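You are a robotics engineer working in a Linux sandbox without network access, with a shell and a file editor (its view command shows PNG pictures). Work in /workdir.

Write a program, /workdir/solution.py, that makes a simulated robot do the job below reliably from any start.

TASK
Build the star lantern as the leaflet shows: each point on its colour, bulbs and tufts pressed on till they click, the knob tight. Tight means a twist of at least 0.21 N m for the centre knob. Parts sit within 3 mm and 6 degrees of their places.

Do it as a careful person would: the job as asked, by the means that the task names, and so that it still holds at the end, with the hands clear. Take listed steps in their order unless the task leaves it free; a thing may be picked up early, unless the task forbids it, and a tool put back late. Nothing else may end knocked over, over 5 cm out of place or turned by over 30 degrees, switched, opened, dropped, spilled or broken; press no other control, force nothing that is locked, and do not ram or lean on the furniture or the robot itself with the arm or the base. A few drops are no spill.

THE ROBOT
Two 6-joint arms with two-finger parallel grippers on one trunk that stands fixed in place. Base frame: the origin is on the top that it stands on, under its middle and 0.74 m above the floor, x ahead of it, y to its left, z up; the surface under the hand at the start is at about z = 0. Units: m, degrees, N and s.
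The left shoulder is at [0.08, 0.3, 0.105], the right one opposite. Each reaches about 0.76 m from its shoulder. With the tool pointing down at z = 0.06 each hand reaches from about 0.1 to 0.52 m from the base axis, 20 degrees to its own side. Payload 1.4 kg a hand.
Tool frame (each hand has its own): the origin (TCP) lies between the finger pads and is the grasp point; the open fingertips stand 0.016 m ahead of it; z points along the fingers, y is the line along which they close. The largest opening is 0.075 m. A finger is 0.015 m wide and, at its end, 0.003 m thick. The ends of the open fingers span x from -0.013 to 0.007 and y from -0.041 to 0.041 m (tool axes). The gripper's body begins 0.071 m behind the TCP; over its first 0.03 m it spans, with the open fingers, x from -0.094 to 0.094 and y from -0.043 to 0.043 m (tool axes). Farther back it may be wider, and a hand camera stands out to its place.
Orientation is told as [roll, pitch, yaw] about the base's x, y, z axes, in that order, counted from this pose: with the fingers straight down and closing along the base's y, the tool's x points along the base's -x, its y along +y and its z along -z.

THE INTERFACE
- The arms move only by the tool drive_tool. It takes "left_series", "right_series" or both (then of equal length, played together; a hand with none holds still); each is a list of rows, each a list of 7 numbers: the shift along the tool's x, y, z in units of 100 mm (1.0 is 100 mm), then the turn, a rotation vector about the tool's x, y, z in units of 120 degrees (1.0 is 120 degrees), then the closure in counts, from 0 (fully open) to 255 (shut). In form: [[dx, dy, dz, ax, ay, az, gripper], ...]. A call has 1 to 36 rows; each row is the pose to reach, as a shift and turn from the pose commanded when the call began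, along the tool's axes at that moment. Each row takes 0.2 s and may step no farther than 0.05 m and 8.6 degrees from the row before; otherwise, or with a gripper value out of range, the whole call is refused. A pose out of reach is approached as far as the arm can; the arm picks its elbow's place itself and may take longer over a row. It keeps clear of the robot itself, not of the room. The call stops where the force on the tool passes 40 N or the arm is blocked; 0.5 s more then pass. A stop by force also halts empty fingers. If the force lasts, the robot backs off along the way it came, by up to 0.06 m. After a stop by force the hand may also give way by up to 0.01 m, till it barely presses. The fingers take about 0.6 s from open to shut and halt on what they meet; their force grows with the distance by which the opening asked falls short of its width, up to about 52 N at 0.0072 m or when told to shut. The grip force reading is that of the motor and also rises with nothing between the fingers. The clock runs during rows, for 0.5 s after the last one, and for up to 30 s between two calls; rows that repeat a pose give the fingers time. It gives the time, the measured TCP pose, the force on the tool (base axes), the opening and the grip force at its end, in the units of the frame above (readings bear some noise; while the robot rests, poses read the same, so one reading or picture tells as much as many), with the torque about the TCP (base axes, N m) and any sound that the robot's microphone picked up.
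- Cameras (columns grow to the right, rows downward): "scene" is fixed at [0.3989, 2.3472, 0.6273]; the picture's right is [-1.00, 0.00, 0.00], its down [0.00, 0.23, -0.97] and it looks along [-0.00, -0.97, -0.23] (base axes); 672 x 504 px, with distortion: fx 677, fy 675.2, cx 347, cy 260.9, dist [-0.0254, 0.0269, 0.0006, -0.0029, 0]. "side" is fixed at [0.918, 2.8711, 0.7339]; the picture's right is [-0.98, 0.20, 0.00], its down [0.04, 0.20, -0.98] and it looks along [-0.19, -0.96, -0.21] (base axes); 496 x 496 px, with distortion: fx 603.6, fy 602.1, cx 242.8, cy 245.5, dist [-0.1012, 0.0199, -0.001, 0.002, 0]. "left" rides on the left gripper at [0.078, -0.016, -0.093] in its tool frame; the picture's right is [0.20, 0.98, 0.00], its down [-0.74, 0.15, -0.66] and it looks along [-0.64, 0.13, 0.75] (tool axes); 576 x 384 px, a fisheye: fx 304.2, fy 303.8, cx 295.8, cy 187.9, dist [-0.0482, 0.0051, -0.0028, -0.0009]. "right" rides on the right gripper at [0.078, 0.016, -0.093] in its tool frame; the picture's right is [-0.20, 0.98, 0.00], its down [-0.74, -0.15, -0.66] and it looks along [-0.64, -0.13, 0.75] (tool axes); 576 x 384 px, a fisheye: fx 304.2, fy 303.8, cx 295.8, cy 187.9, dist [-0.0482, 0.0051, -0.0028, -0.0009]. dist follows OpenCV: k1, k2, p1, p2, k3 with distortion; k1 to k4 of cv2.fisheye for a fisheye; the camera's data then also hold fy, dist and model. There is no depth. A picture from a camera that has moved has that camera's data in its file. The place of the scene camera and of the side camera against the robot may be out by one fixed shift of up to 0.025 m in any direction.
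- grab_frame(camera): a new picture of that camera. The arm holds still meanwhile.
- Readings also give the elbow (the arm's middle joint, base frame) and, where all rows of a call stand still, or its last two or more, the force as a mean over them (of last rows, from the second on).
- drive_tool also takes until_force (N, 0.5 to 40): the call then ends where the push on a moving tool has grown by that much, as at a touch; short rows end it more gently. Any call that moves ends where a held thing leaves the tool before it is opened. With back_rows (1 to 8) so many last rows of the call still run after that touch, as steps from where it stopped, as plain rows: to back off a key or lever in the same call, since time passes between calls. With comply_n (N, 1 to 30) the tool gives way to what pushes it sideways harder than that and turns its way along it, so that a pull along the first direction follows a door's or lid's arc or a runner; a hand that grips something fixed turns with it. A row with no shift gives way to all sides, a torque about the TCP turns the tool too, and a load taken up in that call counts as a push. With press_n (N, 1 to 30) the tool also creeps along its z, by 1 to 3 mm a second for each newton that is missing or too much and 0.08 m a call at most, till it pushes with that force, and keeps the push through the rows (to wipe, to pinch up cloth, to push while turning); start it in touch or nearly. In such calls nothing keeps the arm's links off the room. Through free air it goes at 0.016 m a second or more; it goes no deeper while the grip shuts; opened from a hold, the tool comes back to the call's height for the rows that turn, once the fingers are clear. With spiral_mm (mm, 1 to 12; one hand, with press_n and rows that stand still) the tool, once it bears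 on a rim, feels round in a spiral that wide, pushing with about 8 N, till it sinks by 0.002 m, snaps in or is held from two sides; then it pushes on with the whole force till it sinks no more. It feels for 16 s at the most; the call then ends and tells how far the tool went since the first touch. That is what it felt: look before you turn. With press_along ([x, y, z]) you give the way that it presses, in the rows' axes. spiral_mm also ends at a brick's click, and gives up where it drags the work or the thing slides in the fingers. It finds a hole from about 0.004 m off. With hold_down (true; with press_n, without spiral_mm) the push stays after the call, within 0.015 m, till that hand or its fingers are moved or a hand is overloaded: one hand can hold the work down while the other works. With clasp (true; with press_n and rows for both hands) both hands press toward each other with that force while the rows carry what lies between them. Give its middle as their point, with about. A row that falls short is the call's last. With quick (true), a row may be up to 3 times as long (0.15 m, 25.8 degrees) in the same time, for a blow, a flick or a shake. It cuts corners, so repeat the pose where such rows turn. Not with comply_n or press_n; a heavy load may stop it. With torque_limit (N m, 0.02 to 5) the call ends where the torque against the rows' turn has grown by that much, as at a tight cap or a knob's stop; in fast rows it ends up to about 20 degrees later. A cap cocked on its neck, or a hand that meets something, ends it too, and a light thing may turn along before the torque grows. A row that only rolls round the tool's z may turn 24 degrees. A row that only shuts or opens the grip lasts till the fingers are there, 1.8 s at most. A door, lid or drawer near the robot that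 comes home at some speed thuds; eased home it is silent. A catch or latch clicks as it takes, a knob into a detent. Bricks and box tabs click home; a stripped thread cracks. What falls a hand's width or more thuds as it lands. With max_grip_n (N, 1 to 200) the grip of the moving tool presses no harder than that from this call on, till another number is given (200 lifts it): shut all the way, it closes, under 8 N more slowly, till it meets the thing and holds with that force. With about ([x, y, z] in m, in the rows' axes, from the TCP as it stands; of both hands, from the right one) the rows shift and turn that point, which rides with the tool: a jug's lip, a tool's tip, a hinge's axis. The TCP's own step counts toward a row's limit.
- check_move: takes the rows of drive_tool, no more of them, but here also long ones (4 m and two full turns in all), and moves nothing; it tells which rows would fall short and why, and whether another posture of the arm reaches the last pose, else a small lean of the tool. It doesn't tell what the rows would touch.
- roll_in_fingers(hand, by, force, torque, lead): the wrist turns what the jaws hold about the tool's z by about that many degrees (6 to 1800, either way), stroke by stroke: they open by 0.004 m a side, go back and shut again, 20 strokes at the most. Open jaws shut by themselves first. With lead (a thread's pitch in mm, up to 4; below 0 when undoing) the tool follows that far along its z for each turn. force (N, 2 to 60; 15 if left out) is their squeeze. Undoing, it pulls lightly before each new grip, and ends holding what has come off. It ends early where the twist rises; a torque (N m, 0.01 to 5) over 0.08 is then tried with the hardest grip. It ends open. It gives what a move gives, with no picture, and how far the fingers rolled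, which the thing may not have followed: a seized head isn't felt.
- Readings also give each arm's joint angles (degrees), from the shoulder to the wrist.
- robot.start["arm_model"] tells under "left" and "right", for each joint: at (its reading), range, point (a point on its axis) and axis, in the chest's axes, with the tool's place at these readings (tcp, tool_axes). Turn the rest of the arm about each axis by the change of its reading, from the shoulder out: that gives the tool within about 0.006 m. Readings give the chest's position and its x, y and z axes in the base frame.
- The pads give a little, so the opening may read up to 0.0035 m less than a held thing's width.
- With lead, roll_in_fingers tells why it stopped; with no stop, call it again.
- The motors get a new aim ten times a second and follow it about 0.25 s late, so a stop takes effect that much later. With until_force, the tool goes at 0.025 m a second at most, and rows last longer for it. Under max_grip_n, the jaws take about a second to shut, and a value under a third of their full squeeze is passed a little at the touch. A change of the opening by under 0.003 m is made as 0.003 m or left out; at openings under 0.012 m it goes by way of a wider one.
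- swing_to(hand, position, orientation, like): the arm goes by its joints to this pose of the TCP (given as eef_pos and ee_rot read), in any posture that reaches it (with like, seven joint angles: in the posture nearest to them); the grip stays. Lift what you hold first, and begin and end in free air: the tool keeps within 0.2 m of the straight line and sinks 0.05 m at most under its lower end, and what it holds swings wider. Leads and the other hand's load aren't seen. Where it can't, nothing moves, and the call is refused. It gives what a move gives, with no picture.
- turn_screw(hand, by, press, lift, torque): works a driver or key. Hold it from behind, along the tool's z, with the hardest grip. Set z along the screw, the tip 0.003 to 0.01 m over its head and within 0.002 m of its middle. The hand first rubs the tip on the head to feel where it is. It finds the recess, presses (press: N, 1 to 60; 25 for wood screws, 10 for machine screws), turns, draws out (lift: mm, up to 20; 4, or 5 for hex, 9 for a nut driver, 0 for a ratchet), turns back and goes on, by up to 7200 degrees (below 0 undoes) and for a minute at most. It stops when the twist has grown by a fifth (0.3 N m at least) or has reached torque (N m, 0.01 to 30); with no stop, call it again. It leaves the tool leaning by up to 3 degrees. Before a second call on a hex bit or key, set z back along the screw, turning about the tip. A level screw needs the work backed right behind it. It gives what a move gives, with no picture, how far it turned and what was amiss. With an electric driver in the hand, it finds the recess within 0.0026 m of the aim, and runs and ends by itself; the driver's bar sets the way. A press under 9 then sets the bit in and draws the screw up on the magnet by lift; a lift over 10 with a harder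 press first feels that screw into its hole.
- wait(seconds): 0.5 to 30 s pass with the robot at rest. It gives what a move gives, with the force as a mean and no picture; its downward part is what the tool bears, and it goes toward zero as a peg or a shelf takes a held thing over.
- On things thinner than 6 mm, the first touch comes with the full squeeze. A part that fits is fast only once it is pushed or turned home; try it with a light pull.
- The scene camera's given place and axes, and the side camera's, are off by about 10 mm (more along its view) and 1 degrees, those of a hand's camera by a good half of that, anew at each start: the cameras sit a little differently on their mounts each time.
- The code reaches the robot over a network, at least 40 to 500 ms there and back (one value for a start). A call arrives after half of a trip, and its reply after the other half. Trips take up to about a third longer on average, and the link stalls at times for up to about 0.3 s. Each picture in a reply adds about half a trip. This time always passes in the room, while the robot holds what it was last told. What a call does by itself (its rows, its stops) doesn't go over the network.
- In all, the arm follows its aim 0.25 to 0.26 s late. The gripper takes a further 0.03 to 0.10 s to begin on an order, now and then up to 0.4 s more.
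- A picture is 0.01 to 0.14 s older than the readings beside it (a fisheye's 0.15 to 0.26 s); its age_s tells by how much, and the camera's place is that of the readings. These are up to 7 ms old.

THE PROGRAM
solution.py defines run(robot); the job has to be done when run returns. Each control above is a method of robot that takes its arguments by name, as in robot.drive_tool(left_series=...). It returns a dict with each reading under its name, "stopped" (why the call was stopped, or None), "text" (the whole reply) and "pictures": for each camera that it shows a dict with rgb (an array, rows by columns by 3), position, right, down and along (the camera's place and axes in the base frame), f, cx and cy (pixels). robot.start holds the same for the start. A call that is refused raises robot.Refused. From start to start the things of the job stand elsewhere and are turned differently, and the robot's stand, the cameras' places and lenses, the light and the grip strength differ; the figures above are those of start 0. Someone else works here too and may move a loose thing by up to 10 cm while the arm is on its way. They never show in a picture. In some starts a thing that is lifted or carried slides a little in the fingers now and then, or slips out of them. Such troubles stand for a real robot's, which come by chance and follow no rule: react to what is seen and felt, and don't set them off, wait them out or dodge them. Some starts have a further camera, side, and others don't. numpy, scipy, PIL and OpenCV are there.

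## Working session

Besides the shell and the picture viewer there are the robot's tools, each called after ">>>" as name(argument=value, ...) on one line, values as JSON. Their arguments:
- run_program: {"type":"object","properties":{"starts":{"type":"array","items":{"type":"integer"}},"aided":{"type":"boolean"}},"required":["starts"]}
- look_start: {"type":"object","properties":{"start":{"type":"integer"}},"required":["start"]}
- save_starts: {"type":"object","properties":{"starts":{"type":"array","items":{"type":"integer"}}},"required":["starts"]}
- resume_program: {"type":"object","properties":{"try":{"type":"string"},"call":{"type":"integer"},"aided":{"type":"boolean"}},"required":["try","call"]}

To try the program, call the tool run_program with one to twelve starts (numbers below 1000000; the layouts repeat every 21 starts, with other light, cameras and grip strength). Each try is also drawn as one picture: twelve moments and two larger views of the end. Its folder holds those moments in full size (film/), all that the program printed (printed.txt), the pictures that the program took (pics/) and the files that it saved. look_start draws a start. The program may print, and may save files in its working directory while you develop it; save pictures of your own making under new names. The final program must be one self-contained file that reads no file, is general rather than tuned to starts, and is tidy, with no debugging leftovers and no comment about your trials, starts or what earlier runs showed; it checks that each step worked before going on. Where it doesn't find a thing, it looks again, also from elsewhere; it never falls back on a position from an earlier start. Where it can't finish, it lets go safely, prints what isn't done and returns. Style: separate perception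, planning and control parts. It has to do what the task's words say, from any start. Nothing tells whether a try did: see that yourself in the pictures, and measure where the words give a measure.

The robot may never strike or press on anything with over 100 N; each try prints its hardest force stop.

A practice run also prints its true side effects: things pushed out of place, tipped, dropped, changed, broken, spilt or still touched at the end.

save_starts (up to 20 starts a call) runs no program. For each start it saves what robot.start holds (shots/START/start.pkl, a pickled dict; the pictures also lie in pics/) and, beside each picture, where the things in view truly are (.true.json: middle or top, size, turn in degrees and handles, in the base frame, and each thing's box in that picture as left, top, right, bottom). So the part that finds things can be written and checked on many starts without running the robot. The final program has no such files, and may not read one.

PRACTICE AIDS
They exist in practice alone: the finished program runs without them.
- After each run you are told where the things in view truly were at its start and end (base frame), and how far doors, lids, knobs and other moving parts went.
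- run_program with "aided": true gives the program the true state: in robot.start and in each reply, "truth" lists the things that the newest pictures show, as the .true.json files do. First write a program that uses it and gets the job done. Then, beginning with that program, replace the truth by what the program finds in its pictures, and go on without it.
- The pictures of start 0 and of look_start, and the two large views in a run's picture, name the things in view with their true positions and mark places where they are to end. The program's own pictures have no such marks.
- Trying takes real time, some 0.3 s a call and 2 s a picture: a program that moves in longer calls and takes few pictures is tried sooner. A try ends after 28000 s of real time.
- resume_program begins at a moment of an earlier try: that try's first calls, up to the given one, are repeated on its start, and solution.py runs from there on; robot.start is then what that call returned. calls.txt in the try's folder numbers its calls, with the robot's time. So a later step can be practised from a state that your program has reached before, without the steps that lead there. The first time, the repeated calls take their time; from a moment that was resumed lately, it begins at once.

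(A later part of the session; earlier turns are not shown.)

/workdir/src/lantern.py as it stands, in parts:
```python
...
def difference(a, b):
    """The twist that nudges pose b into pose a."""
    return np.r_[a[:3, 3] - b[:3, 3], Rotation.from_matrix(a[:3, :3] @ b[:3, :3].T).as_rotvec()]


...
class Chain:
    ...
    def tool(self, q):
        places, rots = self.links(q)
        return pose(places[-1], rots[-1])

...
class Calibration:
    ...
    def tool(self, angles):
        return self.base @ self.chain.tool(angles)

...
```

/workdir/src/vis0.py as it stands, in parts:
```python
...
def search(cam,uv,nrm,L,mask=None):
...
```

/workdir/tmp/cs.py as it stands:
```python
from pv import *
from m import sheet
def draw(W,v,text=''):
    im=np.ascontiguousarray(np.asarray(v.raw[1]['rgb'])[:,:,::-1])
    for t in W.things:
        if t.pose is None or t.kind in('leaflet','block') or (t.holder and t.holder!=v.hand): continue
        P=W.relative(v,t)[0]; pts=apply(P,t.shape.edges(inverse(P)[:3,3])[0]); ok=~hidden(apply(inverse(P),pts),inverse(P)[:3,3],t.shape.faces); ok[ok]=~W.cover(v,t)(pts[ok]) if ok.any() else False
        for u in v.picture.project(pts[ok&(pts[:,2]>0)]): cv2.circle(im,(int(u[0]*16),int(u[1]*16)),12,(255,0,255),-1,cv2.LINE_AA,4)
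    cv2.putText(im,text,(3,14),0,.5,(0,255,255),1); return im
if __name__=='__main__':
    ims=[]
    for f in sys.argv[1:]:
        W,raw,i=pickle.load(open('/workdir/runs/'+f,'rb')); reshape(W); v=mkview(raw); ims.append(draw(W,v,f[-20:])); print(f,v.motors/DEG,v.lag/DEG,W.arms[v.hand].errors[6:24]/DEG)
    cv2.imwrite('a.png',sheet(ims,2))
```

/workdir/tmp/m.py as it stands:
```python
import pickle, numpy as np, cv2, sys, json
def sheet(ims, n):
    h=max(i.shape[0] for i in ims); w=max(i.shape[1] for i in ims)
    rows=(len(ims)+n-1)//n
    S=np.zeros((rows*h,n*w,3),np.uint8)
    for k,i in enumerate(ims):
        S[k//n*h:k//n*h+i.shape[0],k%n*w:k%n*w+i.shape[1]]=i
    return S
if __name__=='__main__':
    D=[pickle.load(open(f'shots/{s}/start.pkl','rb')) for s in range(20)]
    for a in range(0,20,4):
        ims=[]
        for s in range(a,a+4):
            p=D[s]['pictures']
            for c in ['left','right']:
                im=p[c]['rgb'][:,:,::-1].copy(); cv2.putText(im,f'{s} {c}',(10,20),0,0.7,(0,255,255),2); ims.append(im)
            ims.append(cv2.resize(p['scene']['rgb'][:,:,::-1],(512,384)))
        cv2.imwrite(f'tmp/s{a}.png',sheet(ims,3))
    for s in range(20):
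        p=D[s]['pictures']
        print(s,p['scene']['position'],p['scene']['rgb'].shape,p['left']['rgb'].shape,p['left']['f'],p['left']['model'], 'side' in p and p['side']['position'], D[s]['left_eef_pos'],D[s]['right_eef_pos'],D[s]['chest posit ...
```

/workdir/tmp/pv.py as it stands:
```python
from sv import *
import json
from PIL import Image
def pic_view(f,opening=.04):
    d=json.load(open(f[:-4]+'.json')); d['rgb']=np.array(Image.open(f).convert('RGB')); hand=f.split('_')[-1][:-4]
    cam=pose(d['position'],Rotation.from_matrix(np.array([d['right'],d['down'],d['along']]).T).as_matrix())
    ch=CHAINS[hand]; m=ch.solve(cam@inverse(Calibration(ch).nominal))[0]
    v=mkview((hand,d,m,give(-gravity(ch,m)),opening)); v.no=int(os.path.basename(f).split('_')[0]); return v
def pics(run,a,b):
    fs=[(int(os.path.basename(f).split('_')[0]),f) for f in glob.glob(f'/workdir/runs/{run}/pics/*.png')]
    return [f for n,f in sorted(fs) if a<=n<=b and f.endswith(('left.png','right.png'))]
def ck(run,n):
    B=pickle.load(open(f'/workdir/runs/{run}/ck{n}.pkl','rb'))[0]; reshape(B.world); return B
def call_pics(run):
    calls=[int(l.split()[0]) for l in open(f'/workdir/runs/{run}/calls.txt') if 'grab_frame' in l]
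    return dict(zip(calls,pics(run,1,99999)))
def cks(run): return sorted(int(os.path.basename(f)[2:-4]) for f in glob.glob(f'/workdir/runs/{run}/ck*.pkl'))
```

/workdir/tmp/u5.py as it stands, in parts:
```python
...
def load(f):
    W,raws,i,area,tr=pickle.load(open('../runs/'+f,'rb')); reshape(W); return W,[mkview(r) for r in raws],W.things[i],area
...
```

```bash
cd /workdir && awk '/== tuft/{n++} n>=2' runs/055_start274/log.txt | grep -a -v "fit #\|trim" | cut -c1-150 | grep -a -B12 -A12 "@934\|@1010" | head -90; echo ------; grep -a -v "fit #\|trim" runs/055_start292/log.txt | cut -c1-150 | grep -a -B22 -A16 "@452"; grep -a -i "force" runs/055_start292/calls.txt | head -3; grep -a -B3 "STOP" runs/055_start292/log.txt | cut -c1-160
```

```text
    heard: snap @899
  pressed 10 1 [-3.0, -0.7, 8.4] 
checkpoint 904 left 2 cpu 182
  seat tuft [-406.37   14.9   -11.27    0.     -0.09   -0.  ]
  == tuft left cost 3.50 pitch 35 [0.05 0.07]  @905
  miss 6.97 
  miss 1.12 
  grip off [ 0.97  1.17  2.31  1.38 -0.13 -1.25] 
  opening 0.0260 26.40 
  slide? True [-0.5   1.9   3.19 -4.31 -0.76 -0.09] 
  held [-2.71 -0.    2.14 -0.68 -4.49 -0.8 ] 
  seat tuft [ 7.96 -2.29 27.84 -0.75 -2.27 -0.  ]
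  !! TROUBLE something is in the way of the tuft @934
  seat tuft [ 7.62 -3.29 27.91 -0.73 -2.25 -0.  ]
  !! TROUBLE something is in the way of the tuft @939
  set down [1.33 2.58 1.86 1.06 0.48 0.03] 
  !! knocked away [] @958
   find tuft 4 views [array([410.,  98.,  -0.,   0.])] True [0.17 0.16 0.09] 7s
   find tuft 4 views [array([410.,  98.,  -0.,   0.])] True [0.11 0.09 0.04] 7s
  seat tuft [-154.05  -35.73  -11.35    0.     -0.09   -0.  ]
  == tuft left cost 0.80 pitch 15 [0.3  0.02]  @966
  miss 4.65 
  miss 0.51 
  grip off [1.04 0.65 1.31 1.08 0.39 0.03] 
  opening 0.0253 25.10 
  held [ 0.41  0.07  1.29 -0.   -0.99  0.03] 
  seat tuft [ 6.74  3.74 24.57  1.   -1.56  0.  ]
  miss 4.58 
  miss 0.65 
  miss 0.38 
  dipped tuft [-0.84  0.05 10.48  0.2   2.32 -0.  ]
  seat tuft [ 0.82  0.71  9.11  0.31  2.11 -0.  ]
  seat tuft [10.05  0.15 32.09  0.32 -2.72 -0.  ]
  !! TROUBLE something is in the way of the tuft @1010
  seat tuft [ 8.42  1.37 26.76  0.62 -2.22 -0.  ]
  !! TROUBLE something is in the way of the tuft @1015
  set down [ 2.43  2.13  1.72  1.27 -0.29  0.05] 
  !! knocked away [] @1034
   find tuft 4 views [array([231.,   9.,  -0.,   0.])] True [0.22 0.2  0.19] 6s
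   find tuft 4 views [array([232.,   9.,   0.,   0.])] True [0.12 0.11 0.1 ] 13s
  seat tuft [-223.83  -47.93  -11.25    0.01   -0.08   -0.  ]
  == tuft right cost 1.10 pitch 25 [0.23 0.01]  @1043
  miss 2.21 
  miss 0.62 
  grip off [-0.62 -0.12  0.83  0.24  0.85 -0.12] 
  opening 0.0260 27.00 
------
  seat point [-238.44    6.68   -5.69   -0.03    0.07   46.38]
  == red point right cost 0.60 pitch 20 [ 0.27 -0.14]  @375
  miss 8.39 
  miss 0.80 
  grip off [ 2.06 -0.78  1.06 -3.08  2.92 -0.23] 
  opening 0.0147 48.80 
  held [-4.15  0.04  1.95 -0.12 -5.06 -0.69] 
  slide? False [-0.16  0.33 -0.54 -0.32 -0.19 -0.01] 
  set down [10.96  5.18  4.13 -1.28  0.16 -0.63] 
  !! knocked away [] @416
   find red point 4 views [array([285., -93.,   0.,   0.])] True [0.08 0.07 0.02] 16s
   find red point 4 views [array([286., -93.,   0.,   0.])] True [0.12 0.1  0.06] 18s
  seat point [-222.14   51.68   -5.71   -0.07    0.02   40.48]
  == red point right cost 1.20 pitch 35 [ 0.29 -0.09]  @424
  miss 6.13 
  miss 0.50 
  grip off [ 0.99 -0.28 -0.19 -1.99  2.2   0.54] 
  opening 0.0147 40.50 
  held [-2.55 -0.32  1.53  0.5  -2.9  -0.47] 
  miss 8.03 
  miss 1.09 
  seat point [ 5.2  -4.73 24.44  0.76 -1.05  0.21]
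  !! TROUBLE the red point catches on the way down @452
  miss 6.22 
  miss 1.75 
  seat point [ 4.66 -5.33 23.82  0.74 -1.18  0.34]
  seat point [ 3.02 -3.37 15.19 -0.28 -0.49 -0.64]
  miss 4.42 
  miss 0.88 
  dipped point [-1.22 -0.92  3.24 -0.24  2.19 -0.15]
  seat point [-1.21 -0.68  2.01 -0.23  2.25 -0.11]
  seat point [ 0.04 -0.4   0.8  -0.51 -1.09 -0.97]
checkpoint 483 left 11 cpu 172
  seat point [-405.29  -26.3    -5.69   -0.07    0.03  -81.68]
  SHORT [-2.91  0.3   1.61  1.29 -2.73 -2.86] 
  == white point left cost 4.20 pitch 15 [ 0.16 -0.13] [0.32 0.08] @485
  miss 1.90 
  miss 0.51 
  grip off [-0.19  0.45 -0.12  0.63  0.23 -0.09] 
  pressed 16 0 [6.8, 2.4, 15.2] 
  pressed 22 0 [2.4, 0.9, 20.7] 
    heard: snap @248
  STOP stopped in row 3 (right hand): the arm was blocked; the commanded pose is now the measured one 
--
  seat bulb [0.51 0.6  0.44 0.73 0.99 0.  ]
  pressed 10 0 [-1.8, -1.7, 8.6] 
  pressed 16 0 [-1.5, -0.2, 13.8] 
  STOP stopped in row 3 (right hand): the arm was blocked; the commanded pose is now the measured one 
  pressed 22 0 [-0.4, -0.5, 0.2] 
    heard: snap @302
  STOP stopped in row 7 (right hand): the arm was blocked; the commanded pose is now the measured one 
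```

```bash
cd /workdir/tmp && cat > u15.py <<'E'
from cs import *
def moves(run):
    f=open(f'/workdir/runs/{run}/moves.pkl','rb'); M=[]
    while True:
        try: M.append(pickle.load(f))
        except EOFError: return M
if __name__=='__main__':
  for run,lo,hi in (('055_start274',926,940),('055_start274',994,1016),('055_start292',436,460)):
    for no,hand,held,free,before,at,ang,sense,cmd,mot,learnt in moves(run):
        if lo<=no<=hi: print(no,hand[0],free[:6].ljust(6),'q',np.round(ang/DEG).astype(int),'step',np.round((at-before)/DEG,1),'err',np.round((ang-at)/DEG,1),'lead',np.round((cmd-mot)/DEG,1))
    print(learnt/DEG)
E
python u15.py
```

```text
927 l dip    q [-84 -24 150  27  21  31] step [0.  3.7 0.  0.  0.  0. ] err [-0.  -0.7 -0.   0.4 -0.3  0. ] lead [-0.1  1.2  0.2 -0.5  0.3 -0.7]
930 l line   q [-84 -29 137  44  20  32] step [  0.3  -3.9 -12.   16.    0.1   0.3] err [ 0.2 -0.4 -0.3  0.8 -0.1  0.9] lead [ 0.1 -0.2 -0.7 -0.1  0.2 -0.1]
932 l travel q [-33  22  87  39  -5  -8] step [ 50.8  52.1 -49.2  -4.7 -24.1 -40.5] err [ 0.3 -0.9 -0.6 -0.6 -0.6  0.4] lead [ 0.   1.9 -0.5 -1.8 -0.1 -1.2]
934 l line   q [-33  25  93  31  -3  -8] step [-0.3  3.1  6.5 -7.   0.9 -0.7] err [ 0.1 -0.9 -0.7 -0.7  0.5  0.1] lead [-0.5  2.   1.6 -1.7  1.1 -0.9]
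936 l line   q [-33  22  79  46  -3  -8] step [  0.1  -1.5 -13.4  14.9   0.    0.1] err [-0.1 -0.6 -1.2  0.6  0.2  0.1] lead [ 0.1  0.2  0.1  0.1  1.4 -0.1]
937 l travel q [-33  23  86  40  -4  -8] step [-0.   1.4  8.4 -6.3 -0.7 -0.3] err [ 0.  -0.4 -1.1 -0.4 -0.3  0.3] lead [-0.4  1.4  2.  -2.  -0.3 -1. ]
939 l line   q [-33  25  93  31  -3  -8] step [ 0.   2.2  7.7 -7.8  0.4 -0.5] err [ 0.  -1.  -0.7 -0.7  0.7  0.4] lead [-0.   2.   1.6 -1.7  0.9 -1.1]
[[ 0.    0.    0.    0.    0.    0.  ]
 [ 0.    0.    0.    0.5   0.46  0.  ]
 [ 0.    0.    0.   -1.19  0.26 -0.01]]
994 l settle q [-32  41  62  62   2   6] step [0.  0.  0.  0.2 0.2 0. ] err [-0.  -0.  -0.2 -0.  -0.  -0. ] lead [ 0.  -0.4  1.2  0.2  1.4 -0. ]
995 l settle q [-32  41  62  63   2   6] step [0.  0.  0.  0.2 0.  0. ] err [ 0.   0.  -0.1  0.6  0.   0. ] lead [-0.1 -0.4  1.2 -0.3  0.  -0.1]
996 l settle q [-32  41  62  62   2   6] step [ 0.   0.   0.  -0.4  0.1  0. ] err [-0.   0.   0.  -0.3  0.  -0. ] lead [-0.  -0.4  1.2 -1.9  1.4 -0.1]
997 l settle q [-32  41  62  63   2   6] step [0.  0.  0.  0.2 0.  0. ] err [ 0.   0.  -0.1  0.3  0.  -0. ] lead [-0.1 -0.4  1.3 -0.2  0.1 -0. ]
998 l settle q [-32  41  62  62   2   6] step [ 0.   0.   0.  -0.2  0.   0. ] err [-0.   0.1 -0.1  0.1 -0.1 -0.1] lead [-0.  -0.5  1.3 -2.3  0.2  0. ]
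1000 l settle q [-32  41  62  63   1   6] step [ 0.   0.   0.   0.  -0.2  0. ] err [ 0.  -0.1  0.3  0.4 -0.3  0.1] lead [-0.  -0.3  1.  -0.7 -0.1 -0.1]
1001 l settle q [-32  41  62  62   2   6] step [ 0.   0.   0.  -0.6  0.3  0. ] err [ 0.   0.  -0.1  0.1  0.3  0. ] lead [-0.  -0.4  1.3 -2.3  1.2 -0.1]
1002 l settle q [-32  41  62  62   2   6] step [ 0.   0.   0.  -0.1 -0.2  0. ] err [-0.   0.1 -0.1 -0.  -0.2 -0. ] lead [ 0.  -0.4  1.4 -2.2 -0.1 -0. ]
1003 l settle q [-32  41  62  63   2   6] step [0.  0.  0.  0.1 0.1 0. ] err [ 0.   0.   0.1  0.7 -0.1  0. ] lead [-0.  -0.4  1.2 -0.6  1.4 -0.1]
1004 l settle q [-32  41  62  62   2   6] step [ 0.   0.   0.  -0.6  0.1  0. ] err [ 0.  -0.  -0.1 -0.3  0.3 -0. ] lead [-0.1 -0.4  1.4 -1.9  1.1 -0.1]
1005 l settle q [-32  41  62  62   2   6] step [ 0.   0.   0.   0.2 -0.2  0. ] err [ 0. -0. -0.  0. -0. -0.] lead [-0.1 -0.4  1.4 -0.1 -0.2 -0.1]
1007 l dip    q [-32  44  62  63   2   6] step [0.  3.5 0.  0.  0.  0. ] err [-0.  -0.5  0.1  0.2 -0.1 -0. ] lead [ 0.1  1.7  1.2 -0.7  0.2 -0. ]
1008 l enter  q [-32  44  62  62   2   6] step [ 0.   1.4  0.  -0.6  0.1  0. ] err [ 0.  -1.2 -0.   0.2 -0.1  0.1] lead [-0.1  2.4  1.4 -2.3  1.4 -0.2]
1010 l line   q [-32  41  64  60   2   6] step [ 0.2 -2.9  3.7 -2.9  0.5 -0.3] err [-0.1 -0.9 -2.1  0.3  0.   0.2] lead [ 0.5 -1.3  3.  -2.4  1.3 -0.9]
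1012 l line   q [-32  45  39  78   2   6] step [  0.1   3.3 -20.5  17.2   0.    0.1] err [-0.   0.7 -3.8  1.5 -0.   0.2] lead [ 0.   0.6  2.7 -1.5  1.3 -0.3]
1013 l travel q [-32  41  54  69   2   6] step [ 0.2 -2.7 16.6 -9.6  0.1 -0.4] err [-0.1 -0.3 -1.6  0.1  0.2  0.3] lead [ 0.4 -1.8  2.5 -2.2  1.1 -1.1]
1015 l line   q [-32  41  64  59   2   5] step [ 0.1 -0.1 11.4 -9.5 -0.2 -0.4] err [-0.1 -0.7 -1.3 -0.3 -0.4  0.1] lead [ 0.5  1.9  2.2 -1.9  0.1 -0.8]
[[ 0.    0.    0.    0.    0.    0.  ]
 [ 0.    0.    0.    0.5   0.46  0.  ]
 [ 0.    0.    0.   -1.19  0.26 -0.01]]
436 r settle q [ 43 -12 130  27   1   2] step [0.  0.  0.  0.3 0.  0. ] err [ 0.1  0.1 -0.1  0.   0.4  0.1] lead [-0.  -0.3  0.5  0.8 -0.4  0. ]
437 r settle q [ 43 -12 131  28   0   2] step [ 0.   0.   0.   0.1 -0.2  0. ] err [-0.  -0.1  0.1 -0.   0.1 -0. ] lead [-0.  -0.2  0.4  0.9 -2.   0.1]
439 r dip    q [ 43  -9 130  28   1   2] step [0.  1.9 0.  0.  0.  0. ] err [-0.   0.4 -0.3  0.2  0.2  0. ] lead [ 0.1  0.2  0.7 -0.3 -0.5  0.1]
442 r line   q [ 43 -11 117  42   1   1] step [ -0.1  -2.2 -12.1  14.3  -0.   -0.1] err [ 0.1  0.4 -1.1  0.3  0.1 -0.1] lead [-0.  -1.4 -0.   0.5 -0.4  0.3]
444 r travel q [20 27 64 58 10 17] step [-23.   38.2 -51.8  15.5   8.4  15. ] err [ 0.1  0.  -1.3  0.5  0.9  0.2] lead [-0.5  1.1  0.3  0.3  0.1  0.6]
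446 r line   q [20 26 73 50  9 16] step [-0.2 -1.1 12.  -9.7 -0.9 -0.4] err [ 0.1  0.3 -2.7  1.  -0.5  0. ] lead [-0.5 -2.2  3.6 -2.2 -1.5 -0.8]
448 r settle q [20 26 71 52 10 16] step [0.  0.  0.  1.2 0.7 0. ] err [ 0.   0.1 -2.1  1.7  0.7  0. ] lead [-0.1 -0.5  2.  -0.8  0.3 -0. ]
449 r settle q [20 26 71 53  9 16] step [ 0.   0.   0.   0.  -0.4  0. ] err [ 0.  -0.1  0.   0.4 -0.3 -0. ] lead [-0.1 -0.4  1.4 -0.5 -1.7  0.1]
451 r line   q [20 26 83 40  9 16] step [ -0.2   0.1  13.6 -13.3  -0.3  -0.1] err [ 0.2 -0.1 -1.8  0.7 -0.3  0.1] lead [-0.5  1.2  2.7 -1.9 -1.6 -0.1]
454 r line   q [20 26 73 49  9 16] step [ 0.  -0.1 -7.4  7.5  0.   0. ] err [-0.   0.4 -2.3  1.1  0.  -0.1] lead [ 0.   0.8  1.2 -0.3  0.   0.1]
455 r travel q [20 28 61 60 10 16] step [-0.2  1.  -8.9 10.   0.3 -0.2] err [ 0.1  0.2 -2.9  1.2  0.7  0.2] lead [-0.5  0.9  1.9 -0.5  0.1 -1. ]
457 r line   q [20 26 74 50  8 16] step [ -0.1  -1.6  14.2 -11.   -0.7  -0.2] err [ 0.1 -0.1 -2.   0.6 -0.6 -0.1] lead [-0.5 -1.8  2.9 -1.9 -1.4 -0.6]
459 r settle q [20 26 73 51  9 16] step [0.  0.  0.  0.9 0.7 0. ] err [ 0.   0.  -0.9  0.8  0.5 -0. ] lead [-0.  -0.4  0.9 -0.1  0.4  0. ]
[[ 0.    0.    0.    0.    0.    0.  ]
 [ 0.    0.    0.    0.15 -0.01  0.  ]
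 [ 0.    0.    0.   -0.12  0.09  0.  ]]
```

```bash
cd /workdir/tmp && cat > u16.py <<'E'
from u15 import *
import glob
D={}
for f in sorted(glob.glob('/workdir/runs/05[235]_*/moves.pkl')):
    run=f.split('/')[-2]
    for no,hand,held,free,before,at,ang,sense,cmd,mot,learnt in moves(run):
        if free in('line','travel') and ang[2]>35*DEG: D.setdefault((run,hand),[]).append((free=='travel',(at-before)/DEG,(ang-at)/DEG,sense,learnt/DEG,ang))
for j in (0,1,2,3):
  for s in (1,-1):
    ms=[];ws=[];al=[]
    for k,v in D.items():
        e=np.array([m[2][j]-m[4][s,j] for m in v if m[3][j]==s and abs(m[1][j])>2])
        if len(e)>12: ms.append(np.median(e)); ws.append(1.48*np.median(np.abs(e-np.median(e)))); al+=list(e)
    print('joint',j,'sense',s,len(ms),'mean %.2f between %.2f within %.2f'%(np.mean(ms),np.std(ms),np.mean(ws)),'range',np.round([min(ms),max(ms)],1),'pct',np.percentile(al,[1,5,95,99]).round(1))
for k in (('055_start274','left'),('055_start292','right')):
    v=D[k]
    for j in (1,2,3): print(k,j,[ (s,np.median([m[2][j] for m in v if m[3][j]==s and abs(m[1][j])>2]).round(1)) for s in (1,-1)])
    print(np.array([(m[5][2]/DEG,m[3][2],m[2][2]) for m in v if abs(m[1][2])>2][-40:]).T.round(1))
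E
python u16.py; sed -n '/^STIFFNESS/,/^class Calibration/p' ../parts/40_world.py | head -50
```

```text
joint 0 sense 1 44 mean 0.04 between 0.12 within 0.26 range [-0.2  0.4] pct [-0.9 -0.5  0.6  1.1]
joint 0 sense -1 46 mean -0.08 between 0.11 within 0.26 range [-0.4  0.1] pct [-0.9 -0.6  0.5  1.1]
joint 1 sense 1 47 mean -0.13 between 0.13 within 0.30 range [-0.7  0. ] pct [-1.1 -0.7  0.5  1. ]
joint 1 sense -1 48 mean -0.14 between 0.13 within 0.26 range [-0.6  0.1] pct [-1.  -0.6  0.4  0.6]
joint 2 sense 1 51 mean 0.01 between 0.15 within 0.32 range [-0.6  0.3] pct [-1.3 -0.6  0.7  1.1]
joint 2 sense -1 49 mean 0.16 between 0.17 within 0.45 range [-0.5  0.6] pct [-1.7 -0.8  1.1  2. ]
joint 3 sense 1 50 mean -0.04 between 0.13 within 0.32 range [-0.3  0.4] pct [-1.  -0.7  0.6  1.2]
joint 3 sense -1 51 mean 0.05 between 0.15 within 0.32 range [-0.2  0.6] pct [-1.3 -0.6  0.7  1.2]
('055_start274', 'left') 1 [(1, np.float64(-0.5)), (-1, np.float64(-0.4))]
('055_start274', 'left') 2 [(1, np.float64(-0.6)), (-1, np.float64(-0.5))]
('055_start274', 'left') 3 [(1, np.float64(0.0)), (-1, np.float64(-0.1))]
[[ 85.9  92.9  77.9 102.  112.7 105.2  97.3  98.5 102.1  75.4  93.1  74.4  64.1  96.3  91.1  99.1 103.   91.9  53.5  64.1  63.7  39.4  54.4  64.5  41.1  98.4 109.4 101.9 108.7 126.4  99.5
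  106.7 122.3 103.4 115.  121.5 125.4 115.7  39.9 104.9]
 [  1.    1.   -1.    1.    1.   -1.   -1.    1.    1.   -1.    1.   -1.   -1.    1.   -1.    1.    1.   -1.   -1.    1.    1.   -1.    1.    1.   -1.    1.    1.   -1.    1.    1.   -1.
    1.    1.   -1.    1.    1.    1.   -1.    1.    1. ]
 [ -1.1  -0.7  -1.6  -1.2  -0.7  -0.7  -0.7  -1.   -0.8  -2.1  -0.8  -1.6  -1.8  -1.2  -1.   -0.7  -0.8  -1.   -2.1  -1.6  -2.1  -3.8  -1.6  -1.3  -1.4  -0.3  -0.3  -0.2  -1.3  -0.9  -1.
   -0.4  -1.   -1.6  -0.9  -1.   -0.7  -0.9   0.5  -0.1]]
('055_start292', 'right') 1 [(1, np.float64(-0.0)), (-1, np.float64(-0.2))]
('055_start292', 'right') 2 [(1, np.float64(-0.0)), (-1, np.float64(-0.1))]
('055_start292', 'right') 3 [(1, np.float64(0.1)), (-1, np.float64(-0.3))]
[[136.1  43.6  57.2  42.1  75.8  82.9  86.5  75.8  44.8  58.8  55.   41.7  69.3  80.4  73.1  91.1  97.8 101.7  92.1  87.7  94.2  86.2 105.2  66.9  77.2  81.8  55.5  38.1  60.2  93.8 104.7
   83.9  70.7  68.3 121.  109.8 105.2  92.6 126.2 104.6]
 [ -1.   -1.    1.   -1.    1.    1.    1.   -1.   -1.    1.   -1.   -1.    1.    1.   -1.    1.    1.    1.   -1.    1.    1.   -1.    1.   -1.    1.    1.   -1.   -1.    1.    1.    1.
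   -1.   -1.    1.    1.   -1.    1.   -1.    1.   -1. ]
 [  0.2   1.7  -0.1   1.5   0.   -0.3   0.1  -0.1   0.5   0.4   0.7   1.    0.2   0.5   0.2   0.4  -0.4  -0.5   0.5   1.3   0.1  -0.1   0.2  -0.   -0.    0.3   0.7  -0.7   0.7  -0.1  -0.3
   -0.1  -0.2   1.7  -0.6  -0.1   0.3  -0.2   0.1  -0.4]]
STIFFNESS = np.array([80.0, 80, 80, 10, 10, 10])
FLEX = np.array([0.03, 0.03, 0.03, 0.2, 0.2, 0.2]) * DEG
SLACK = np.array([0.26, 0.33, 0.33, 0.14, 0.16, 0.12]) * DEG
SLACK_TORQUE = np.array([0.5, 0.5, 0.5, 0.17, 0.17, 0.17])


def gravity(chain, q):
    """The torque that the arm's weight puts on each joint."""
    places, rots = chain.links(q)
    masses = [(1.24, (places[0] + places[1]) / 2), (0.85, places[1] + rots[2] @ [-0.054, 0, 0.12]),
              (0.46, places[2] + rots[3] @ [0, 0, 0.055]), (0.35, places[3] + rots[4] @ [0, 0, 0.036]),
              (0.7, places[3] + rots[5] @ [0, 0, 0.09])]
    torque = np.zeros(6)
    for link, (mass, centre) in enumerate(masses, 2):
        torque[:link] -= 9.81 * mass * chain.jacobian(q, centre)[2, :link]
    return torque


def give(torque):
    """How far each link stays behind its motor under a motor torque."""
    return FLEX * torque + SLACK * np.tanh(torque / SLACK_TORQUE)


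class Calibration:
```

```bash
cd /workdir/tmp && cat > u17.py <<'E'
from u15 import *
import re
for run,h in [a.split(':') for a in sys.argv[1:]]:
    ch=CHAINS[h]; rows=[]
    for no,hand,held,free,before,at,ang,sense,cmd,mot,learnt in moves(run):
        if hand==h and free in('line','travel'): rows.append(np.r_[no,difference(ch.tool(ang),ch.tool(at))*SHOW6,(ang-at)/DEG])
    rows=np.array(rows); print(run,h)
    for c in np.array_split(rows,max(len(rows)//12,1)): print(int(c[0,0]),int(c[-1,0]),np.median(c[:,1:7],0).round(1),np.median(c[:,7:],0).round(1))
    last=0
    for l in open(f'/workdir/runs/{run}/log.txt',errors='ignore'):
        m=re.search(r'[@#](\d+)',l); last=int(m.group(1)) if m else last
        if 'SHORT' in l or 'STOP' in l: print('  ',last,l.strip()[:90])
E
python u17.py 055_start274:left 055_start292:right; grep -a -v "drive_tool\|grab_frame" ../runs/055_start292/calls.txt
```

```text
055_start274 left
3 47 [-0.5  0.7  0.4 -0.  -0.   0.1] [ 0.1 -0.2 -0.  -0.  -0.1  0. ]
49 390 [-0.7 -0.4  0.3  0.  -0.  -0.1] [-0.1  0.   0.1  0.   0.   0. ]
395 508 [-0.1 -1.1  1.1 -0.  -0.3 -0.4] [-0.2  0.  -0.1 -0.1 -0.   0.2]
510 941 [ 1.6 -0.4  3.3 -0.3 -0.9 -0.3] [ 0.  -0.4 -0.6 -0.4 -0.1  0.3]
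942 969 [ 4.2 -2.  10.5 -0.7 -1.4 -0.2] [-0.  -0.8 -1.   0.2 -0.2  0.2]
971 1027 [ 3.8 -2.9 10.3 -1.  -1.6 -0.2] [-0.1 -0.6 -1.3  0.1 -0.2  0.2]
1029 1127 [ 3.3 -2.8  6.2 -0.9 -1.2 -0. ] [-0.  -0.5 -0.9 -0.3  0.   0.1]
   175 STOP stopped in row 3 (right hand): the arm was blocked; the commanded pose is now the mea
   228 STOP stopped in row 3 (right hand): the arm was blocked; the commanded pose is now the mea
   1089 SHORT [ 0.39 -0.45  4.84 -2.52  1.26  0.42]
055_start292 right
4 48 [-0.3 -0.3 -1.5 -0.1 -0.2  0.1] [-0.1 -0.   0.3 -0.2  0.2 -0.1]
50 107 [-0.9  0.3  0.   0.1 -0.1  0.1] [ 0.2 -0.1  0.2  0.   0.1  0.1]
109 176 [-0.4  0.2  0.7  0.1  0.  -0. ] [ 0.   0.   0.   0.  -0.1  0. ]
181 257 [ 0.5 -0.4  1.   0.1 -0.1  0. ] [-0.   0.  -0.2 -0.1 -0.   0. ]
259 324 [-0.4 -0.2 -0.8 -0.  -0.  -0. ] [-0.  -0.   0.4 -0.3  0.  -0. ]
326 411 [ 5.4  2.9  5.2 -0.  -1.  -0.3] [ 0.   0.4 -1.8  0.2  0.6  0.1]
413 446 [ 5.7  2.2  7.4  0.  -1.1 -0.5] [-0.1  0.4 -1.8  0.4  0.6  0. ]
451 525 [ 3.1  3.8  8.6  0.7 -0.9  0.2] [ 0.   0.  -1.   0.2 -0.2  0. ]
527 627 [ 0.6  2.  -0.3  0.2 -0.4  0.1] [ 0.1 -0.1  0.5 -0.7  0.   0. ]
632 693 [-0.5  2.6  1.6  0.4  0.2  0.1] [-0.  -0.4  0.  -0.5 -0.1 -0. ]
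701 992 [-0.2  0.3  0.9  0.2 -0.2  0.1] [ 0.  -0.3  0.4 -0.5  0.  -0. ]
1005 1068 [ 0.3  0.5  2.   0.1 -0.4  0.1] [ 0.1 -0.4  0.2 -0.3  0.  -0. ]
1070 1223 [-0.2  1.1  1.5  0.1 -0.2  0. ] [ 0.2 -0.2 -0.2 -0.1 -0.   0.1]
   248 STOP stopped in row 3 (right hand): the arm was blocked; the commanded pose is now the mea
   294 STOP stopped in row 3 (right hand): the arm was blocked; the commanded pose is now the mea
   302 STOP stopped in row 7 (right hand): the arm was blocked; the commanded pose is now the mea
   339 SHORT [-0.39 -1.81  6.86 -4.29 -0.98 -0.67]
   364 SHORT [-0.67 -2.91  2.7  -5.02 -0.86  3.14]
   483 SHORT [-2.91  0.3   1.61  1.29 -2.73 -2.86]
   526 SHORT [ 0.11  2.19 -3.47  0.02  0.62  0.38]
   1072 SHORT [ 0.14 -1.49  3.7  -1.41 -0.54 -0.63]
   1093 SHORT [-0.07  2.23 -4.02  0.67  0.71  0.93]
249 569.3 s swing_to
301 655.9 s swing_to
303 659.9 s swing_to
342 742.6 s swing_to
366 794.0 s swing_to
485 1066.9 s swing_to
528 1151.7 s swing_to
1074 2339.9 s swing_to
1095 2392.2 s swing_to
```

```bash
cd /workdir/tmp && cat > u18.py <<'E'
from u15 import *
import glob
E=[];runs=[]
for f in sorted(glob.glob('/workdir/runs/05[235]_*/moves.pkl')):
    run=f.split('/')[-2]; M=moves(run)
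    for h in CHAINS:
        ch=CHAINS[h]; m=[x for x in M if x[1]==h and x[3] in('line','travel')]
        if len(m)<30: continue
        d=np.array([difference(ch.tool(x[6]),ch.tool(x[5]))[:3]*1000 for x in m]); tr=np.array([x[3]=='travel' for x in m])
        med=np.array([np.linalg.norm(np.median(d[i:i+9],0)) for i in range(len(d))])
        E+=[(np.linalg.norm(a),b,x[6][2]/DEG) for a,b,t,x in zip(d,med,tr,m) if t]
        k=(med[:-8]>6); runs.append((run,h,int(k.sum()),len(k),round(med[:-8].max(),1),m[med[:-8].argmax()][0]))
E=np.array(E); print(len(E))
for name,k in (('synced',E[:,1]<4),('desynced',E[:,1]>6)): print(name,k.sum(),np.percentile(E[k,0],[10,25,50,75,90,95]).round(1),[(t,round((E[k,0]>t).mean(),2)) for t in (5,6,7,8)])
for r in runs:
    if r[2]: print(*r)
E
python u18.py
```

```text
2848
synced 2714 [1.1 1.6 2.5 3.8 5.4 6.8] [(5, np.float64(0.13)), (6, np.float64(0.07)), (7, np.float64(0.05)), (8, np.float64(0.03))]
desynced 96 [ 4.9  6.6  8.9 10.5 12.6 13.9] [(5, np.float64(0.9)), (6, np.float64(0.8)), (7, np.float64(0.68)), (8, np.float64(0.57))]
053_start253 left 96 120 9.2 977
053_start260 left 13 159 10.5 492
055_start274 left 41 83 12.7 930
055_start292 left 7 118 12.8 341
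055_start292 right 28 152 11.5 446
055_start313 right 3 146 9.6 504
```

```bash
cd /workdir && ls parts && wc -l parts/*.py && cat parts/60_control.py
```

```text
10_geometry.py
20_shapes.py
30_vision.py
40_world.py
45_search.py
50_room.py
52_views.py
55_grips.py
57_reach.py
60_control.py
65_rig.py
67_survey.py
68_skills.py
70_task.py
   148 parts/10_geometry.py
   290 parts/20_shapes.py
   107 parts/30_vision.py
   430 parts/40_world.py
   263 parts/45_search.py
   164 parts/50_room.py
    58 parts/52_views.py
   248 parts/55_grips.py
    99 parts/57_reach.py
   224 parts/60_control.py
    96 parts/65_rig.py
   181 parts/67_survey.py
   291 parts/68_skills.py
   221 parts/70_task.py
  2820 total


# =============================================================================
# Control
# =============================================================================

FRICTION = np.array([0.35, 0.24, 0.53, 0.65, 0.75, 0.75]) * DEG
FRICTION_PER_LOAD = np.array([0, 0.138, 0.08, 0.27, 0.28, 0]) * DEG
SAG = np.array([0, 0.06, 0.02, 0.025, 0, 0])
AIM_SCATTER = np.array([0.4, 0.6, 0.8, 0.5, 0.3, 0.3]) * DEG
OPENINGS, CLOSURES = (0, 0.008, 0.016, 0.028, 0.04, 0.057, 0.075), (255, 230, 200, 160, 120, 60, 0)
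ROW_SHIFT, ROW_TURN, MOST_ROWS = 0.046, 8 * DEG, 36


class Trouble(Exception):
    """A step did not go as planned; doubted is a thing that has to be looked for anew."""

    def __init__(self, text, doubted=None):
        super().__init__(text)
        self.doubted = doubted


class Missing(Trouble):
    """A thing is not where it was."""

    def __init__(self, thing):
        super().__init__(f"the {thing.name} is not where it was", thing)


def friction(weight):
    """How far a joint's command has to lead before the joint moves."""
    return FRICTION + FRICTION_PER_LOAD * np.abs(weight)


def straightness(angles):
    """By how much the elbow is too straight for the arm to stand still."""
    return np.maximum(STRAIGHT - angles[:, 2], 0)


def closure_for(opening):
    return float(np.interp(opening, OPENINGS, CLOSURES))


class Arm:
    """Drives one arm by its joints, with the friction and the give of each allowed for."""

    def __init__(self, robot, hand, world):
        self.robot, self.hand, self.world = robot, hand, world
        self.calibration, self.chain = world.arms[hand], CHAINS[hand]
        self.command = self.joints_in(robot.start)
        self.links = self.command - give(-gravity(self.chain, self.command))
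        self.closure, self.clicks = 0, 0
        self.learnt = np.zeros((3, 6))
        self.read(robot.start)

    def joints_in(self, reply):
        rot = Rotation.from_euler("xyz", reply[f"{self.hand}_ee_rot"], degrees=True).as_matrix() @ DOWN
        return self.chain.solve(pose(reply[f"{self.hand}_eef_pos"], rot))[0]

    def read(self, reply):
        """Takes in a reply; a link stays where it was for as long as the slack of its joint allows."""
        self.reply, self.motors, self.opening = reply, self.joints_in(reply), reply[f"{self.hand}_opening"]
        self.clicks += any(line.startswith("heard:") and ("snap" in line or "click" in line) for line in reply["text"].splitlines())
        weight, lead = gravity(self.chain, self.motors), self.command - self.motors
        limit = np.maximum(friction(weight), np.abs(lead) - AIM_SCATTER)
        most, least = (give(STIFFNESS * np.clip(lead + s * AIM_SCATTER, -limit, limit) - weight) for s in (1, -1))
        self.links = np.clip(self.links, self.motors - most, self.motors - least)
        self.world.follow(self.hand, self.motors)

    @property
    def angles(self):
        return self.motors + self.calibration.lead(self.motors - self.links)

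    @property
    def tool(self):
        return self.calibration.tool(self.angles)

    def state(self, picture=None):
        return View(self.hand, picture, self.motors, self.motors - self.links, self.opening)

    def view(self):
        return self.state(Picture(self.robot.grab_frame(camera=self.hand)["pictures"][self.hand]))

    def twist_about(self, point):
        """The torque on the tool about the upright axis through a point."""
        force, torque = (self.reply[f"{self.hand}_wrist_{name}"] for name in ("force", "torque"))
        return torque[2] + np.cross(self.tool[:3, 3] - point, force)[2]

    def rows(self, start, commands):
        """The rows of one call that lead from the command start through these commands."""
        moves = inverse(self.chain.tool(start)) @ self.chain.tool(np.array(commands))
        turns = Rotation.from_matrix(moves[:, :3, :3]).as_rotvec() / (120 * DEG)
        return {f"{self.hand}_series": np.c_[moves[:, :3, 3] * 10, turns, np.full(len(moves), self.closure)].tolist()}

    def steps_between(self, a, b, speed=1.0):
        """How many rows it takes from one set of joint values to another."""
        tools = self.chain.tool(np.linspace(a, b, 9))
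        steps = np.array([difference(p, q) for p, q in itertools.pairwise(tools)]).reshape(-1, 2, 3)
        return int((8 * np.linalg.norm(steps, axis=2) / (ROW_SHIFT, ROW_TURN)).max() / speed) + 1

    def drive(self, commands, **options):
        """Plays joint commands, a row each."""
        commands = np.clip(commands, self.chain.low + DEG / 2, self.chain.high - DEG / 2)
        commands = np.vstack([np.linspace(a, b, self.steps_between(a, b) + 1)[1:]
                              for a, b in itertools.pairwise([self.command, *commands])])
        for part in np.array_split(commands, (len(commands) - 1) // MOST_ROWS + 1):
            reply = self.robot.drive_tool(**self.rows(self.command, part), **options)
            self.command = self.joints_in(reply) if reply["stopped"] else part[-1]
            self.read(reply)
            if reply["stopped"]:
                log("STOP", reply["stopped"])
                self.regain()
                raise Trouble(reply["stopped"])

    def regain(self):
        """Makes the robot's commanded pose the one where the arm stands."""
        self.command, self.learnt[0] = self.motors, 0
        with suppress(self.robot.Refused):
            self.read(self.robot.swing_to(hand=self.hand, position=list(self.reply[f"{self.hand}_eef_pos"]),
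                                          orientation=list(self.reply[f"{self.hand}_ee_rot"])))

    def command_for(self, angles, sense=0, load=0.0):
        """The command that brings the links to angles, each moving in its sense, against a load on the joints."""
        weight = gravity(self.chain, angles)
        lead = sense * friction(weight) + self.learnt[sense, range(6)] + (load - SAG * weight) / STIFFNESS
        return angles - self.calibration.lead(give(STIFFNESS * lead - weight)) + lead

    def follow(self, path, hold=2, load=lambda angles: 0.0):
        """Carries the links through path, a row for each of its points; returns the sense of their last steps."""
        at, commands = self.angles, []
        for angles in path:
            sense = np.where(np.abs(angles - at) > 0.02 * DEG, np.sign(angles - at), 0).astype(int)
            at = np.where(sense, angles, at)
            commands.append(self.command_for(at, sense, load(at)))
        before = self.angles  # dev
        sluggish = min(self.angles[2], np.min(path, axis=0)[2]) < STRETCHED
        self.drive(commands + commands[-1:] * (hold + 4 * sluggish))
        log_move(self, before, at, sense)
        return sense

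    def travel(self, waypoints, speed=0.8):
        """Goes by way of these joint values; returns whether the robot has let the arm get about as far as the last."""
        self.learnt[0] = 0
        self.follow(np.vstack([np.linspace(a, b, self.steps_between(a, b, speed) + 1)[1:] for a, b in itertools.pairwise(waypoints)]))
        if np.any(np.abs(self.command - self.motors) > friction(gravity(self.chain, self.motors)) + 2.5 * DEG):
            log("SHORT", (self.command - self.motors) / DEG)
            self.regain()
        return np.abs(self.angles - waypoints[-1]).max() < 12 * DEG

    def line(self, goal):
        """Moves the tool straight to a pose."""
        start = self.tool
        twist = difference(goal, start)
        count = int(max(np.linalg.norm(twist[:3]) / 0.008, np.linalg.norm(twist[3:]) / (4 * DEG))) + 2
        self.follow(self.calibration.solve(np.array([nudged(start, twist * s) for s in np.arange(1, count + 1) / count]))[0])

    def aim(self, point, goal, with_yaw=False):
        """Joint values at which a point of the tool lies as in the tool pose goal, by shoulder and wrist alone."""
        angles, target = self.angles, apply(goal, point[None])[0]
        axes, joints = ([0, 1, 2, 5], [1, 3, 4, 5]) if with_yaw else ([0, 1, 2], [1, 3, 4])
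        for _ in range(3):
            tool = self.calibration.tool(angles)
            miss = np.r_[target - apply(tool, point[None])[0], difference(goal, tool)[3:]]
            slopes = self.chain.jacobian(angles, apply(self.chain.tool(angles), point[None])[0])
            angles[joints] += np.linalg.solve(slopes[axes][:, joints], miss[axes])
        return angles

    def miss(self, point, goal, with_yaw=False):
        """How far off its goal the point would come down by the shoulder alone."""
        step = (self.aim(point, goal, with_yaw) - self.angles)[3:]
        slopes = self.chain.jacobian(self.angles, apply(self.chain.tool(self.angles), point[None])[0])[:, 3:]
        return np.linalg.norm(np.r_[slopes[:2] @ step, with_yaw * 0.05 * slopes[5] @ step])

    def settle(self, point, goal, tolerance, with_yaw=False):
        """Trims the wrist until the shoulder alone will bring the point down on its goal; learns what each joint needs."""
        for _ in range(14):
            if self.miss(point, goal, with_yaw) < tolerance:
                return
            step = (self.aim(point, goal, with_yaw) - self.angles) * [0, 0, 0, 1, 1, 1]
            step[np.abs(step) * [0, 0, 0, 0.22, 0.17, 0.07] < tolerance / 2] = 0
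            before = self.angles  # dev
            target = self.angles + 0.85 * step
            sense = self.follow([target])
            error = np.where(sense, 0.2 * np.clip(target - self.angles, -0.6 * DEG, 0.6 * DEG), 0.7 * (target - self.angles))
            self.learnt[sense, range(6)] = np.clip(self.learnt[sense, range(6)] + error, -2 * DEG, 2 * DEG)
            log("trim", step[3:] / DEG, (self.angles - before) / DEG, self.learnt[:, 2:5].ravel() / DEG, level=2)

    def dip(self, shoulder, rows=3):
        """Turns the shoulder alone to an angle."""
        self.follow(np.linspace(self.angles, self.angles + (shoulder - self.angles[1]) * np.eye(6)[1], rows + 1)[1:])

    def lower(self, point, goal, tolerance):
        """Dips a point of the tool to its height in the tool pose goal, aiming deeper by what it has fallen short."""
        short = 0.0
        for _ in range(3):
            self.dip(self.aim(point, shifted(goal, -UP * short))[1])
            above = apply(self.tool - goal, point[None])[0, 2]
            if above < tolerance:
                return
            short += min(above - tolerance / 2, 0.005)

    def pressing(self, point, force):
        """The joint torques, by posture, with which a point of the tool pushes straight down."""
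        return lambda angles: -force * self.chain.jacobian(angles, apply(self.chain.tool(angles), point[None])[0])[2]

    def push(self, point, goal, force, **options):
        """Pushes down with a point of the tool, where the tool pose goal has it. A stop only ends the push."""
        angles = self.aim(point, goal)
        with suppress(Trouble):
            self.drive([self.command_for(angles, 0, self.pressing(point, force)(angles))] * 3, **options)

    def rise(self, height):
        """Lifts the tool straight up, by as much of a height as the arm can."""
        tools = np.array([shifted(self.tool, UP * height * share) for share in (1, 0.75, 0.5, 0.25)])
        angles, margins = self.calibration.solve(tools)
        self.line(tools[np.lexsort((straightness(angles), margins <= 0))[0]])

    def rest(self):
        self.drive([self.command_for(self.angles)] * 3)

    def fingers(self, opening, **options):
        """Sets the fingers while the links stay where they are."""
        self.closure = closure_for(opening)
        self.drive([self.command_for(self.angles)] * 6, **options)
```

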